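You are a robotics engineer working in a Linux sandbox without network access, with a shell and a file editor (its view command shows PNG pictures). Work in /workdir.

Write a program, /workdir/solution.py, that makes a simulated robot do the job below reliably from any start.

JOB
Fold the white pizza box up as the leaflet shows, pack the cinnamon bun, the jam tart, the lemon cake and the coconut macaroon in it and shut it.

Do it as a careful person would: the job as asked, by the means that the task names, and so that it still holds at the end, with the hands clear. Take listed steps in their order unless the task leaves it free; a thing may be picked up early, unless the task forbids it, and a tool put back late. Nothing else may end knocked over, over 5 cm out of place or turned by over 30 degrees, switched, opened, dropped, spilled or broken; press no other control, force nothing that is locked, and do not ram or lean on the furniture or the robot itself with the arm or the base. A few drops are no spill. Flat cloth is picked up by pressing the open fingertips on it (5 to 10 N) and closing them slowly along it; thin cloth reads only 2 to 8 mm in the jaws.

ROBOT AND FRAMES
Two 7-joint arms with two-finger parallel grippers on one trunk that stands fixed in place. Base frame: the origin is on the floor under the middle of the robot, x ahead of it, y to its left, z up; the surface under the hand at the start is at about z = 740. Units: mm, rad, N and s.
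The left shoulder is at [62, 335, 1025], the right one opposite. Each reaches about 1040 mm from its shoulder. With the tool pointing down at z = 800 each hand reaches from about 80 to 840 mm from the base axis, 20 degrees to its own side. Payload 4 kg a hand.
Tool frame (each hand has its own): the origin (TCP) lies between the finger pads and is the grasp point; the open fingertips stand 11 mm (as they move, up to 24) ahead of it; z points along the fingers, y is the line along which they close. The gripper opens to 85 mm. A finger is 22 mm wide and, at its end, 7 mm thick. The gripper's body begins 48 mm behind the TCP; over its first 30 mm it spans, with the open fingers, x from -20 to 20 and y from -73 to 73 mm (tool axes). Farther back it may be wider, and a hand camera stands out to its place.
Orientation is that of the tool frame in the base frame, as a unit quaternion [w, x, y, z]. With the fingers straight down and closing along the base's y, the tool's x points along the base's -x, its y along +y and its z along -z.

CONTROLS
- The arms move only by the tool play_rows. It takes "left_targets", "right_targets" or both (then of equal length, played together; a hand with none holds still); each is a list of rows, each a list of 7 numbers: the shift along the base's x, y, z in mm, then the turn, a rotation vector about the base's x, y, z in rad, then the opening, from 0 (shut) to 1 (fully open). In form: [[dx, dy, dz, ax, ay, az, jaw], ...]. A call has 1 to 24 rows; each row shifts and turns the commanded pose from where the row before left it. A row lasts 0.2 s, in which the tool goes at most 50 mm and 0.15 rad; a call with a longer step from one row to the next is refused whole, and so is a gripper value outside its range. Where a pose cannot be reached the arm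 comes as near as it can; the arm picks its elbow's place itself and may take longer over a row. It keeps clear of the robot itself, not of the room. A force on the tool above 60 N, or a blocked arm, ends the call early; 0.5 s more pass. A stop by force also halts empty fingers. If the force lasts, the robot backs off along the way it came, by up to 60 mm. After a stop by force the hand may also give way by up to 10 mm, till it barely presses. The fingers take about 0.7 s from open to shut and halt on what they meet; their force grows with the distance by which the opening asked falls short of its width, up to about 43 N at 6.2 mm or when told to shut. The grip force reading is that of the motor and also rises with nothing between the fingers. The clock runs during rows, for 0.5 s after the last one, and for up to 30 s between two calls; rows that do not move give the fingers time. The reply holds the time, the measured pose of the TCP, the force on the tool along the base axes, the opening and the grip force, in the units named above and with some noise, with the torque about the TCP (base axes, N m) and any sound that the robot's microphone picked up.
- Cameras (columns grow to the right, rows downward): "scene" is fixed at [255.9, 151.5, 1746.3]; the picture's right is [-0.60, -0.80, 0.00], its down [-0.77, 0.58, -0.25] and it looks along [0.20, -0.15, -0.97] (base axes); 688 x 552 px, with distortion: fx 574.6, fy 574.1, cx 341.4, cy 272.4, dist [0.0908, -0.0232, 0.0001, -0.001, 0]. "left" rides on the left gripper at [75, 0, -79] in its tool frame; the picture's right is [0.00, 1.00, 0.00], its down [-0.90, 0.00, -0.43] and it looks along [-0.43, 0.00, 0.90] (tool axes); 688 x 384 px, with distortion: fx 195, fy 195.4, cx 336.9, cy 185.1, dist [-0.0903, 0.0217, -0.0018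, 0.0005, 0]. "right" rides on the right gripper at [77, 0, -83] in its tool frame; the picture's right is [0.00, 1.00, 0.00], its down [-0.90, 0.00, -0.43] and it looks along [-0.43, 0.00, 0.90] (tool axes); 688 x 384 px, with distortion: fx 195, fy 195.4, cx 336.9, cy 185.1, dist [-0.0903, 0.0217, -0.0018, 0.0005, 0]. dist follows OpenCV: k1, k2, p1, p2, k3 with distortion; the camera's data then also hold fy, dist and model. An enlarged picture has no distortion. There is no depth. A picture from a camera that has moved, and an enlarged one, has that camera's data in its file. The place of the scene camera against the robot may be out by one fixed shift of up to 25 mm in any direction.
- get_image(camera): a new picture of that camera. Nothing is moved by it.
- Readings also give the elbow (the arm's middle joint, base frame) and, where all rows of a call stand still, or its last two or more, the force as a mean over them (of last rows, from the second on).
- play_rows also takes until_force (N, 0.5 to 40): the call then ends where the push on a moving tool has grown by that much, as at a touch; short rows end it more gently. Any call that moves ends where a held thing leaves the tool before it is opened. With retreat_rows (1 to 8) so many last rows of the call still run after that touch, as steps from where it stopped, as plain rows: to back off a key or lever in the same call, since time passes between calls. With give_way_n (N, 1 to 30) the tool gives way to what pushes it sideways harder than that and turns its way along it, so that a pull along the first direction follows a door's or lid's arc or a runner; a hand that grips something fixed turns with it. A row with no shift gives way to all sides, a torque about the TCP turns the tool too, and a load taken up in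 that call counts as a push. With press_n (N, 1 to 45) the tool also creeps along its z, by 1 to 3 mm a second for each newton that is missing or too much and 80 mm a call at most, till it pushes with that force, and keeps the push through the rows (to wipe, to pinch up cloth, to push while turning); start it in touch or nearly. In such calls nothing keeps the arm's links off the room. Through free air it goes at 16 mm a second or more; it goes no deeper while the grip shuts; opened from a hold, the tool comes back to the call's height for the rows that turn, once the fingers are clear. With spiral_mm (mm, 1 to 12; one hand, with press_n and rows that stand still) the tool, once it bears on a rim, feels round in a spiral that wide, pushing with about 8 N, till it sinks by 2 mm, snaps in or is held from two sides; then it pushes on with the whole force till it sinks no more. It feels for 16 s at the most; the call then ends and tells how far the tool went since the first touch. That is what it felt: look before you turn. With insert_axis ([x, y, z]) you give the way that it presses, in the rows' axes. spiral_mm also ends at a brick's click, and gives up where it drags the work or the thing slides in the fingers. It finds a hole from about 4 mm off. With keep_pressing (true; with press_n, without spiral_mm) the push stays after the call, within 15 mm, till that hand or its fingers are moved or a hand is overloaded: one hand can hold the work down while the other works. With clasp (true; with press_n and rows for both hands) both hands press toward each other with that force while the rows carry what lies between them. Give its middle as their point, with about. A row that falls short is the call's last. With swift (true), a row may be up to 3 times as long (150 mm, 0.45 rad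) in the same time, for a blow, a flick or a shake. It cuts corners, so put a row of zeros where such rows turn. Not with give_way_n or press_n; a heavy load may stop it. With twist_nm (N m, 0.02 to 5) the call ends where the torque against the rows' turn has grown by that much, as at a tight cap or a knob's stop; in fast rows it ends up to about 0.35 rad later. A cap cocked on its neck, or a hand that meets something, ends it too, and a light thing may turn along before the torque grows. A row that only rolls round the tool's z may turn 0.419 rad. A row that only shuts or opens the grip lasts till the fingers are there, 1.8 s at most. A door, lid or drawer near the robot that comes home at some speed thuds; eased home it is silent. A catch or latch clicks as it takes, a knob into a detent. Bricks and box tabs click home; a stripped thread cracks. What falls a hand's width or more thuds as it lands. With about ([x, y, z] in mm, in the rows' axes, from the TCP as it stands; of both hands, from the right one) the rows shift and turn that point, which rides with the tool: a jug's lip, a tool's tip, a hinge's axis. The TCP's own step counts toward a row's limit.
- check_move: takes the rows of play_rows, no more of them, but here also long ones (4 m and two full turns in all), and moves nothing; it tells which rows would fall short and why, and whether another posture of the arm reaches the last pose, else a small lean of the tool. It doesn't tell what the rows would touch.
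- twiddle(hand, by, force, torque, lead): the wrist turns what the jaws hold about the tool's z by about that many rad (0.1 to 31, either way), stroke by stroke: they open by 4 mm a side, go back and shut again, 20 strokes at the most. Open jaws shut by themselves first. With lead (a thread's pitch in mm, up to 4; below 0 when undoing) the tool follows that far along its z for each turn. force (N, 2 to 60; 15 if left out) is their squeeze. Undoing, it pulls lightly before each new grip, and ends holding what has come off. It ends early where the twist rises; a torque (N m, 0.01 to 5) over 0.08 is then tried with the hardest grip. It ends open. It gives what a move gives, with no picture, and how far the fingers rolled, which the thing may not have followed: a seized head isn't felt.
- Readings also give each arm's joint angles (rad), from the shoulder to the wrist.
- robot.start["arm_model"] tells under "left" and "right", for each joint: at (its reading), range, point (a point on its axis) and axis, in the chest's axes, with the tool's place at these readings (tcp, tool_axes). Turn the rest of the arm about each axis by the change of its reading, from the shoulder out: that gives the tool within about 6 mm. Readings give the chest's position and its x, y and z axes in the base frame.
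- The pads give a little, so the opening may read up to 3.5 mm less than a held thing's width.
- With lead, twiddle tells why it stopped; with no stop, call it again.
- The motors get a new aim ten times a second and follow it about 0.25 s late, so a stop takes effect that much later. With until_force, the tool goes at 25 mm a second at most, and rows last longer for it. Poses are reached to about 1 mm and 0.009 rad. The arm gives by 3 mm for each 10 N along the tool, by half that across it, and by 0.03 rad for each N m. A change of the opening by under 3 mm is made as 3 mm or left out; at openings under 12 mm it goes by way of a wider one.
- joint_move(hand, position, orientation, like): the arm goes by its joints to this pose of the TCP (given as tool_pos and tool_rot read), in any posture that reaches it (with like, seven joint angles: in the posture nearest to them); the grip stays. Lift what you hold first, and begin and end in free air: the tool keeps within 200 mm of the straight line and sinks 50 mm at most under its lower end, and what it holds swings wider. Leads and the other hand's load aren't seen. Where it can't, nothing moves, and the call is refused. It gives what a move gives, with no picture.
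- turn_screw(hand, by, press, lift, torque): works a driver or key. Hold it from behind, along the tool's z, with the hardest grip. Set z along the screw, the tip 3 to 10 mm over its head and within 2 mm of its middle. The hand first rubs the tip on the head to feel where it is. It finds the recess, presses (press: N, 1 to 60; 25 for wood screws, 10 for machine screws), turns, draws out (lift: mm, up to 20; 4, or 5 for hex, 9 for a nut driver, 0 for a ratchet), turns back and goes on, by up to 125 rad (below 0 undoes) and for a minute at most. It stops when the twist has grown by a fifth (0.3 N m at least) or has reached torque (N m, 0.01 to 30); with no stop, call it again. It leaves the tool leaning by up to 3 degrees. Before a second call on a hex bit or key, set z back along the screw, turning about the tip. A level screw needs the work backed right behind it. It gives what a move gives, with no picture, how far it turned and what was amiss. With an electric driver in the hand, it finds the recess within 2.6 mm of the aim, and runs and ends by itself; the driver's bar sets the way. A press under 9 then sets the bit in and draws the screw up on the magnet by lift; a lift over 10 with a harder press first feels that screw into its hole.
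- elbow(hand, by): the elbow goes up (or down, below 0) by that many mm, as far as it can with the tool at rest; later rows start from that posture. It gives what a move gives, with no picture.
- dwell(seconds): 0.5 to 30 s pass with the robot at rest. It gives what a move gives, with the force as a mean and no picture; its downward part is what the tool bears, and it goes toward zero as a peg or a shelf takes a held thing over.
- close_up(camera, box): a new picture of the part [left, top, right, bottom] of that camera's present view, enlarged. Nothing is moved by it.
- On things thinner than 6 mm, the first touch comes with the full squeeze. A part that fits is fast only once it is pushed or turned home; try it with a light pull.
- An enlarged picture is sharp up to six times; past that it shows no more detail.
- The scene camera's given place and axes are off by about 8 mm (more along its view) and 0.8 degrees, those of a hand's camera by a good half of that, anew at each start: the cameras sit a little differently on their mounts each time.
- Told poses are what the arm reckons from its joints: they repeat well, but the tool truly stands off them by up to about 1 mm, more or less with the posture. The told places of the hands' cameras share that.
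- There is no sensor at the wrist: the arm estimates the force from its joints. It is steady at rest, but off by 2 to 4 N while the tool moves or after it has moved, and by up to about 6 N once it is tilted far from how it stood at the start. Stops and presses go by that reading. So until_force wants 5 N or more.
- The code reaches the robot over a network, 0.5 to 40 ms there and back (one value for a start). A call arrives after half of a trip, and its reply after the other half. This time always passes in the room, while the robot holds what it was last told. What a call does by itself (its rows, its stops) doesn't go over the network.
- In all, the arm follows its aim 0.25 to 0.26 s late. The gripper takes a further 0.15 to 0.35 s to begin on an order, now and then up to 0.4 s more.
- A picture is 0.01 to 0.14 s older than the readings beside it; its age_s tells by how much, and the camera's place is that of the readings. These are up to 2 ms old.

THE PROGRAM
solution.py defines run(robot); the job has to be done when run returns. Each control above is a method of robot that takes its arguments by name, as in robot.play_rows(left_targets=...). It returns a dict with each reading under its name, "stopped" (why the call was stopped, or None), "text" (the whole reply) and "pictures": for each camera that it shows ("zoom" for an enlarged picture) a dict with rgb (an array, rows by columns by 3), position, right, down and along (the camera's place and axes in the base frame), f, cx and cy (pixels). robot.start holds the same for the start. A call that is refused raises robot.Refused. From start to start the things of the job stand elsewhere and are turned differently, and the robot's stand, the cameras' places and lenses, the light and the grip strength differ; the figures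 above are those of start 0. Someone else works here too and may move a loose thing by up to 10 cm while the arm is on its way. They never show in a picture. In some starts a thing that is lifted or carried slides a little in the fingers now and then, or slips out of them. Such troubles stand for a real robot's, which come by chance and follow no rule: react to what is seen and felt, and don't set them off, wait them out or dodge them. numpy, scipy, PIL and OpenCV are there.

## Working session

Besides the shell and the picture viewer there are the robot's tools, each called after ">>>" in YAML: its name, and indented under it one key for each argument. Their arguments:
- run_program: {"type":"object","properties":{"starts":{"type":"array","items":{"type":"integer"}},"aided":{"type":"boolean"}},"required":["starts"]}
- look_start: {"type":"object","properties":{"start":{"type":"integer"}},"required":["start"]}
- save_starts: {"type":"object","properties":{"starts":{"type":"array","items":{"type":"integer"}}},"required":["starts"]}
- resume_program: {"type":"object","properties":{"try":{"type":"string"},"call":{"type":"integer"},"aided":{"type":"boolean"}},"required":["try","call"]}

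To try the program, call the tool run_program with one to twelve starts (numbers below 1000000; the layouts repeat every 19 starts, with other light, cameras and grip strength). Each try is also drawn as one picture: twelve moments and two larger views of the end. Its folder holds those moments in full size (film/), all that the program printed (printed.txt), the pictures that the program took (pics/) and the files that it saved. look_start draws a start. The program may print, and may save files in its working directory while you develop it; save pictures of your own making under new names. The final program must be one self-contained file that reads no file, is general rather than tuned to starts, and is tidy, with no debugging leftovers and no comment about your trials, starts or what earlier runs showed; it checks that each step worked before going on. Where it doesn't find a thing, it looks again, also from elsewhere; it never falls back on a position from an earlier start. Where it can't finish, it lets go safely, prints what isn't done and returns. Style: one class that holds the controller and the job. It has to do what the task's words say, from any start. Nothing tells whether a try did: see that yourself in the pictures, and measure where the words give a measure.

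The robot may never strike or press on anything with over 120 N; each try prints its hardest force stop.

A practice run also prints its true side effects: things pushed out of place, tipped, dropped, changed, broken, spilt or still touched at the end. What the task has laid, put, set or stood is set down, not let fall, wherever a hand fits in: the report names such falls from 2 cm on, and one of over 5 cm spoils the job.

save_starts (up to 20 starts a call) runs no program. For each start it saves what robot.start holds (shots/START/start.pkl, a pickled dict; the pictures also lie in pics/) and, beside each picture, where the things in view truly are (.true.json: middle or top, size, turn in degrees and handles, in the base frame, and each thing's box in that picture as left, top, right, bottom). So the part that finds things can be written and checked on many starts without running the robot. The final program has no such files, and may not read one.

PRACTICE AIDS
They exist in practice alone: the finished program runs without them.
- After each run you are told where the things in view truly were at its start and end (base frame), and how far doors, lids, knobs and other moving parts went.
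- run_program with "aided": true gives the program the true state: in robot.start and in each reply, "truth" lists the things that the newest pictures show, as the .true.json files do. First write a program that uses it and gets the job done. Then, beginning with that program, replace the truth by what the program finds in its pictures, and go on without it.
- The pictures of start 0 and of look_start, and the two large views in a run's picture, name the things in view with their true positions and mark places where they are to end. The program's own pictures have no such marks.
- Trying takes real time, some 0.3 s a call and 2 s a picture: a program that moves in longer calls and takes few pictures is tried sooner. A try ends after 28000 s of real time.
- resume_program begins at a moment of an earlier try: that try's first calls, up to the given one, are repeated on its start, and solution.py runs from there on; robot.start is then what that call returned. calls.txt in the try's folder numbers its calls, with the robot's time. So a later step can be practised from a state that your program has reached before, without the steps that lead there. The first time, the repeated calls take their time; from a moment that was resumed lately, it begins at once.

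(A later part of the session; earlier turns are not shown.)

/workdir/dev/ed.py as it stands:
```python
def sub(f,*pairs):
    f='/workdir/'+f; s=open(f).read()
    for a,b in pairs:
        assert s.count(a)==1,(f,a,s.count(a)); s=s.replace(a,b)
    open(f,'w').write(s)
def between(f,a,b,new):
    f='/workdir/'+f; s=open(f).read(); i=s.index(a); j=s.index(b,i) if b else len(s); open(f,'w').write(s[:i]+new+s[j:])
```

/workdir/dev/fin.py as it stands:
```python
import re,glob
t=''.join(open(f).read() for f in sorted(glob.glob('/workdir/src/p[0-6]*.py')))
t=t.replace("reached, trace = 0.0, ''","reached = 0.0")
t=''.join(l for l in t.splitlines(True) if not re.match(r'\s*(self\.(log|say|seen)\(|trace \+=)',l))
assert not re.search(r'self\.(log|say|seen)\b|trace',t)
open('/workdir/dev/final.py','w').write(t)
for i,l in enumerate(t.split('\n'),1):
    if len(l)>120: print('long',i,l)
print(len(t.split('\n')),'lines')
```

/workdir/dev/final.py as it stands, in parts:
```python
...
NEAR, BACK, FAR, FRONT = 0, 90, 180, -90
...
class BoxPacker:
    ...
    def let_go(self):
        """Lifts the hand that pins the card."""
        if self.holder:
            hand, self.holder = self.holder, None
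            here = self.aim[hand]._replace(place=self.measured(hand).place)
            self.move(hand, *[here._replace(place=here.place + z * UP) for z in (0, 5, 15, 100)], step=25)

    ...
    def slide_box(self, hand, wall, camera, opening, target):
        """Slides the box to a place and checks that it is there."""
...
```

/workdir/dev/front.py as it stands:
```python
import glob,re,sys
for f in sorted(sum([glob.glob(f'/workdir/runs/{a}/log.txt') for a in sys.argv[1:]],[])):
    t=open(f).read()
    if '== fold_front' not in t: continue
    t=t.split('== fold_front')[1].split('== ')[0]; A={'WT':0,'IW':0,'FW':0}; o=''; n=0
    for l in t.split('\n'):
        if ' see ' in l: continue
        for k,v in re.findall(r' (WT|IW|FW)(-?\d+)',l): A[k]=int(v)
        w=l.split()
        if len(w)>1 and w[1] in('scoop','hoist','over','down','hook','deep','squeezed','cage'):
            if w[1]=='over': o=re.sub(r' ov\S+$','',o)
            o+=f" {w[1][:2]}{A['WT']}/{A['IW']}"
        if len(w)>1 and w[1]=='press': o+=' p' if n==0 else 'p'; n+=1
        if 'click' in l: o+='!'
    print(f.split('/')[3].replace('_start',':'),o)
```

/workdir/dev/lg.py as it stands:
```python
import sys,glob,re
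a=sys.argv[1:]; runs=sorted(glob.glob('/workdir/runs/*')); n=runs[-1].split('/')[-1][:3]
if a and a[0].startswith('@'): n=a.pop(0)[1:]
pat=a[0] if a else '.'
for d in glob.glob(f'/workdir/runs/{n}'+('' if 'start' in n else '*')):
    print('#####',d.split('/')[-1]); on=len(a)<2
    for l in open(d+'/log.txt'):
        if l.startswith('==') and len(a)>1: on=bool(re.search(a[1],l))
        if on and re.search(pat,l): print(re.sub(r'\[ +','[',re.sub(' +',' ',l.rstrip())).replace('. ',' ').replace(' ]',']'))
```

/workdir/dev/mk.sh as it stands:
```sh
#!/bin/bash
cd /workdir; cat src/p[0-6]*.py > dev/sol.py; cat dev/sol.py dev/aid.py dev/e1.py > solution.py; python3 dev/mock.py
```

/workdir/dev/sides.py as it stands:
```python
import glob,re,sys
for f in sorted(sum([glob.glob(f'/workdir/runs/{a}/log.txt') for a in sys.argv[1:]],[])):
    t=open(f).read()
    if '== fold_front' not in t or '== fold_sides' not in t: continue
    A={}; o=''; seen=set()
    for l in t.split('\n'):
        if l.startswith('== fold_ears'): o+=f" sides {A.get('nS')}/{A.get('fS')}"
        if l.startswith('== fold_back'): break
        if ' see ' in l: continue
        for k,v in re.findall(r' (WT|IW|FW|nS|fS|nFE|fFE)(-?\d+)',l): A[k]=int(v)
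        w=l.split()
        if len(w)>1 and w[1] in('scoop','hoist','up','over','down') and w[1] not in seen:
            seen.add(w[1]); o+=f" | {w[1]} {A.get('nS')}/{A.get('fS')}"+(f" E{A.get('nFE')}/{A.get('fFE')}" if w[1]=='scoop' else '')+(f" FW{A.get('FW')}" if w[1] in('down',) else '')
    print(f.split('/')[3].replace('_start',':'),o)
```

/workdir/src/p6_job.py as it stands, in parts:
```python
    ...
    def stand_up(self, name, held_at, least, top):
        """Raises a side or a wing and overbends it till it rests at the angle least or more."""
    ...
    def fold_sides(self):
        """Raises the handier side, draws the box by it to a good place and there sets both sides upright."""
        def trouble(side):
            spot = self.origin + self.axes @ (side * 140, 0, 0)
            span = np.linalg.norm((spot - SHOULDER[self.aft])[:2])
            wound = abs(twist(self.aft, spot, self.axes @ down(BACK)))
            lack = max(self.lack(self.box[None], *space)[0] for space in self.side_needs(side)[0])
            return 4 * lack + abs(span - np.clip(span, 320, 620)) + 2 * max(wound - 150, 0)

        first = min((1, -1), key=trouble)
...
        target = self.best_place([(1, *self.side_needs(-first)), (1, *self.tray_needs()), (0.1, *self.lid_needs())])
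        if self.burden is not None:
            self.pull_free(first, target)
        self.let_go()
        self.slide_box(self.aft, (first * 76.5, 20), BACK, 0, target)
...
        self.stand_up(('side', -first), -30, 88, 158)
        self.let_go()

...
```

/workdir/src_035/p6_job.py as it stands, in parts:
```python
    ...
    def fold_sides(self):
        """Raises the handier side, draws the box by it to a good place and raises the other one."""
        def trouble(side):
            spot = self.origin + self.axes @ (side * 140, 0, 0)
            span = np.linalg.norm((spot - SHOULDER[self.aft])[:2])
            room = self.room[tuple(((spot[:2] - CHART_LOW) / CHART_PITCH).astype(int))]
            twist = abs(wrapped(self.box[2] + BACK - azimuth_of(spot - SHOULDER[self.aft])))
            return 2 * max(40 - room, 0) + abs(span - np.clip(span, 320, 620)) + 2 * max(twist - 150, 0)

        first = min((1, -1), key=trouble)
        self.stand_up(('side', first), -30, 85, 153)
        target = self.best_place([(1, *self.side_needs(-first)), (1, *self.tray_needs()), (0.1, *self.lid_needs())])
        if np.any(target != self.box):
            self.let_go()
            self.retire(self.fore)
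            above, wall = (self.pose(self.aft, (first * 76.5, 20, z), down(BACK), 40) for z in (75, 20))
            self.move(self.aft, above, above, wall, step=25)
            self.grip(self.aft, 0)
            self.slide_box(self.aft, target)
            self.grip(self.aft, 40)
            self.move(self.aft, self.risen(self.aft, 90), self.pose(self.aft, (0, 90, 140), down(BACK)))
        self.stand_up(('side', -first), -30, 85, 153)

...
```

```bash
cd /workdir && cp dev/final_077.py solution.py; python3 dev/sides.py '082*'; python3 dev/front.py '082*'; python3 dev/lg.py @082 'squared|square_sides|see stand_up.*S=|FAILED|limit|NOT-OK|real' | cut -c1-150
```

```text
082:1003  sides 90/149 | scoop 92/92 E86/89 | hoist 90/92 | up 90/92 | over 90/92 | down 90/92 FW87
082:1006  sides 150/90 | scoop 90/92 E87/88 | hoist 90/92 | up 90/92 | over 90/90 | down 90/90 FW86
082:1007  sides 90/148 | scoop 92/90 E88/84 | hoist 92/88 | up 92/88 | over 92/88 | down 92/90 FW88
082:1015  sides 85/148 | scoop 85/92 E87/86 | hoist 85/90 | up 85/90 | over 85/90 | down 85/90 FW92
082:1016  sides 151/90 | scoop 92/90 E87/86 | hoist 92/90 | up 92/90 | over 90/90 | down 90/90 FW86
082:84  sides 82/148 | scoop 83/92 E88/86 | hoist 83/90 | up 83/90 | over 83/90 | down 83/90 FW92
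082:1003  sc32/20 ho4/-6 ov81/7 do98/10 ho56/2 de98/58 sq95/65 ca82/84 ca70/110! pp
082:1006  sc13/39 ho-1/-2 ov65/24 do89/32 ho54/14 de97/58 sq83/82 ca71/109 p!pp
082:1007  sc12/41 ho-2/0 ov62/28 do98/28 ho56/14 de98/58 sq93/68 ca76/94 ca70/110! pp
082:1015  sc17/35 ho2/-4 ov58/9 do74/4 ho42/8 de97/61 sq91/71 ca72/102 ca70/110 p!pp
082:1016  sc18/34 ho1/0 ov72/13 do93/19 ho56/10 de98/58 sq93/68 ca72/108 p!pp
082:84  sc10/42 ho-3/2 ov49/18 do61/13 ho36/15 de98/58 sq96/64 ca77/92 ca70/109! pp
##### 082_start1003
122 see stand_up 0.90 mv6 nS=85 nBE=-14 nS=85 err(-0.2,0.7,-0.2) nFE-6
131 see stand_up 0.85 mv0 nS=109 nBE=-5 nS=109 err(-0.7,0.7,-0.2) nS+14 nFE+22 nBE+37 BAD
184 see stand_up 0.76 mv1 fS=86 fBE=-14 fS=86 err(-0.5,1.1,-0.0) nS+19 nFE+38 nBE+38 fFE-6
193 see stand_up 0.74 mv0 fS=95 fBE=-41 fS=95 err(-0.1,1.4,-0.2) nS+18 nFE+38 nBE+39 fFE+20
real 1750 sim 980.7
##### 082_start1007
63 see stand_up 0.84 mv1 nS=86 nBE=-16 nS=86 err(0.6,0.9,0.3) nFE-5
72 see stand_up 0.85 mv0 nS=94 nBE=-42 nS=94 err(0.6,0.9,0.3) nFE+21
115 see stand_up 0.81 mv1 fS=84 fBE=-12 fS=84 err(0.3,0.7,0.3) fFE-8
124 see stand_up 0.83 mv0 fS=93 fBE=-41 fS=93 err(0.3,1.0,0.3) fFE+20
180 squared l[-76.2 -25.1 18.8] P[2 -1 1] w3.1/28.0 r[0.4 28.5 6.8] P[0 0 -27] box(-0.4,-0.3,-0.2) fS90 fFE84
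184 see square_sides 0.84 mv0 fS=90 err(0.4,0.5,0.3)
real 1291 sim 883.5
##### 082_start1016
64 see stand_up 0.89 mv0 fS=84 fBE=-12 fS=84 err(0.4,0.6,0.1) fFE-8
73 see stand_up 0.88 mv0 fS=94 fBE=-42 fS=94 err(0.5,0.1,0.1) fFE+22
115 see stand_up 0.85 mv1 nS=85 nBE=-14 nS=85 err(0.2,-0.0,0.2) nFE-6
124 see stand_up 0.88 mv0 nS=94 nBE=-43 nS=94 err(0.3,-0.1,0.1) nFE+22
187 squared l[-77 -24.3 18] P[1 1 1] w2.9/37.5 r[3.3 33.3 5.9] P[0 -2 -27] box(-0.6,0.3,-0.3) fS90 fFE86
191 see square_sides 0.81 mv0 fS=91 err(0.5,-0.0,0.4)
real 1381 sim 895.2
##### 082_start84
91 see stand_up 0.73 mv10 nS=106 nBE=-3 nS=106 err(-0.3,0.8,0.0) nS-31 nFE-13 nBE+4 BAD
134 see stand_up 0.72 mv1 fS=85 fBE=-13 fS=85 err(0.2,0.3,-0.2) nS+29 fFE-8
143 see stand_up 0.72 mv0 fS=94 fBE=-41 fS=94 err(-0.2,0.2,-0.1) nS+28 fFE+20
199 squared l[76.9 -25.8 18] P[1 -2 2] w3.2/23.0 r[1.9 30.4 5.9] P[-1 1 -29] box(-0.1,0.1,-0.2) nS90 fFE86
203 see square_sides 0.85 mv0 nS=82 err(0.0,-0.1,0.2)
205 squared l[77.3 -25.6 16.6] P[1 -1 2] w3.2/22.9 r[2.1 30.2 5.9] P[-1 1 -29] box(0.1,0.1,-0.2)
209 see square_sides 0.85 mv0 nS=82 err(0.1,-0.2,0.2)
real 1383 sim 923.8
##### 082_start1015
78 see stand_up 0.74 mv6 nS=103 nBE=-13 nS=103 err(0.1,0.3,0.2) nS-27 nFE-9 BAD
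121 see stand_up 0.81 mv2 fS=85 fBE=-13 fS=85 err(-0.2,0.3,-0.0) nS+21 fFE-8
130 see stand_up 0.78 mv1 fS=93 fBE=-41 fS=93 err(-0.3,0.6,-0.0) nS+21 fFE+20
186 squared l[76.5 -23.5 18.9] P[-3 1 0] w2.7/26.0 r[1.4 32.1 6.7] P[2 0 -27] box(0.3,0.6,-0.1) nS90 fFE86
190 see square_sides 0.86 mv0 nS=85 err(-0.6,-0.3,0.1)
192 squared l[76.9 -23.7 18] P[-2 0 0] w2.7/26.1 r[1.4 31.9 6.7] P[2 0 -27] box(0.5,0.3,-0.1)
196 see square_sides 0.85 mv0 nS=85 err(-0.6,-0.4,0.2)
real 1346 sim 914.5
##### 082_start1006
64 see stand_up 0.91 mv1 fS=83 fBE=-9 fS=83 err(0.4,-0.2,-0.4) fFE-11
73 see stand_up 0.86 mv0 fS=92 fBE=-39 fS=92 err(0.8,-0.4,-0.4) fFE+19
116 see stand_up 0.83 mv1 nS=86 nBE=-15 nS=86 err(0.9,0.2,-0.2) nFE-5
125 see stand_up 0.83 mv0 nS=95 nBE=-42 nS=95 err(0.8,0.2,-0.4) nFE+21
real 1347 sim 896.1
```

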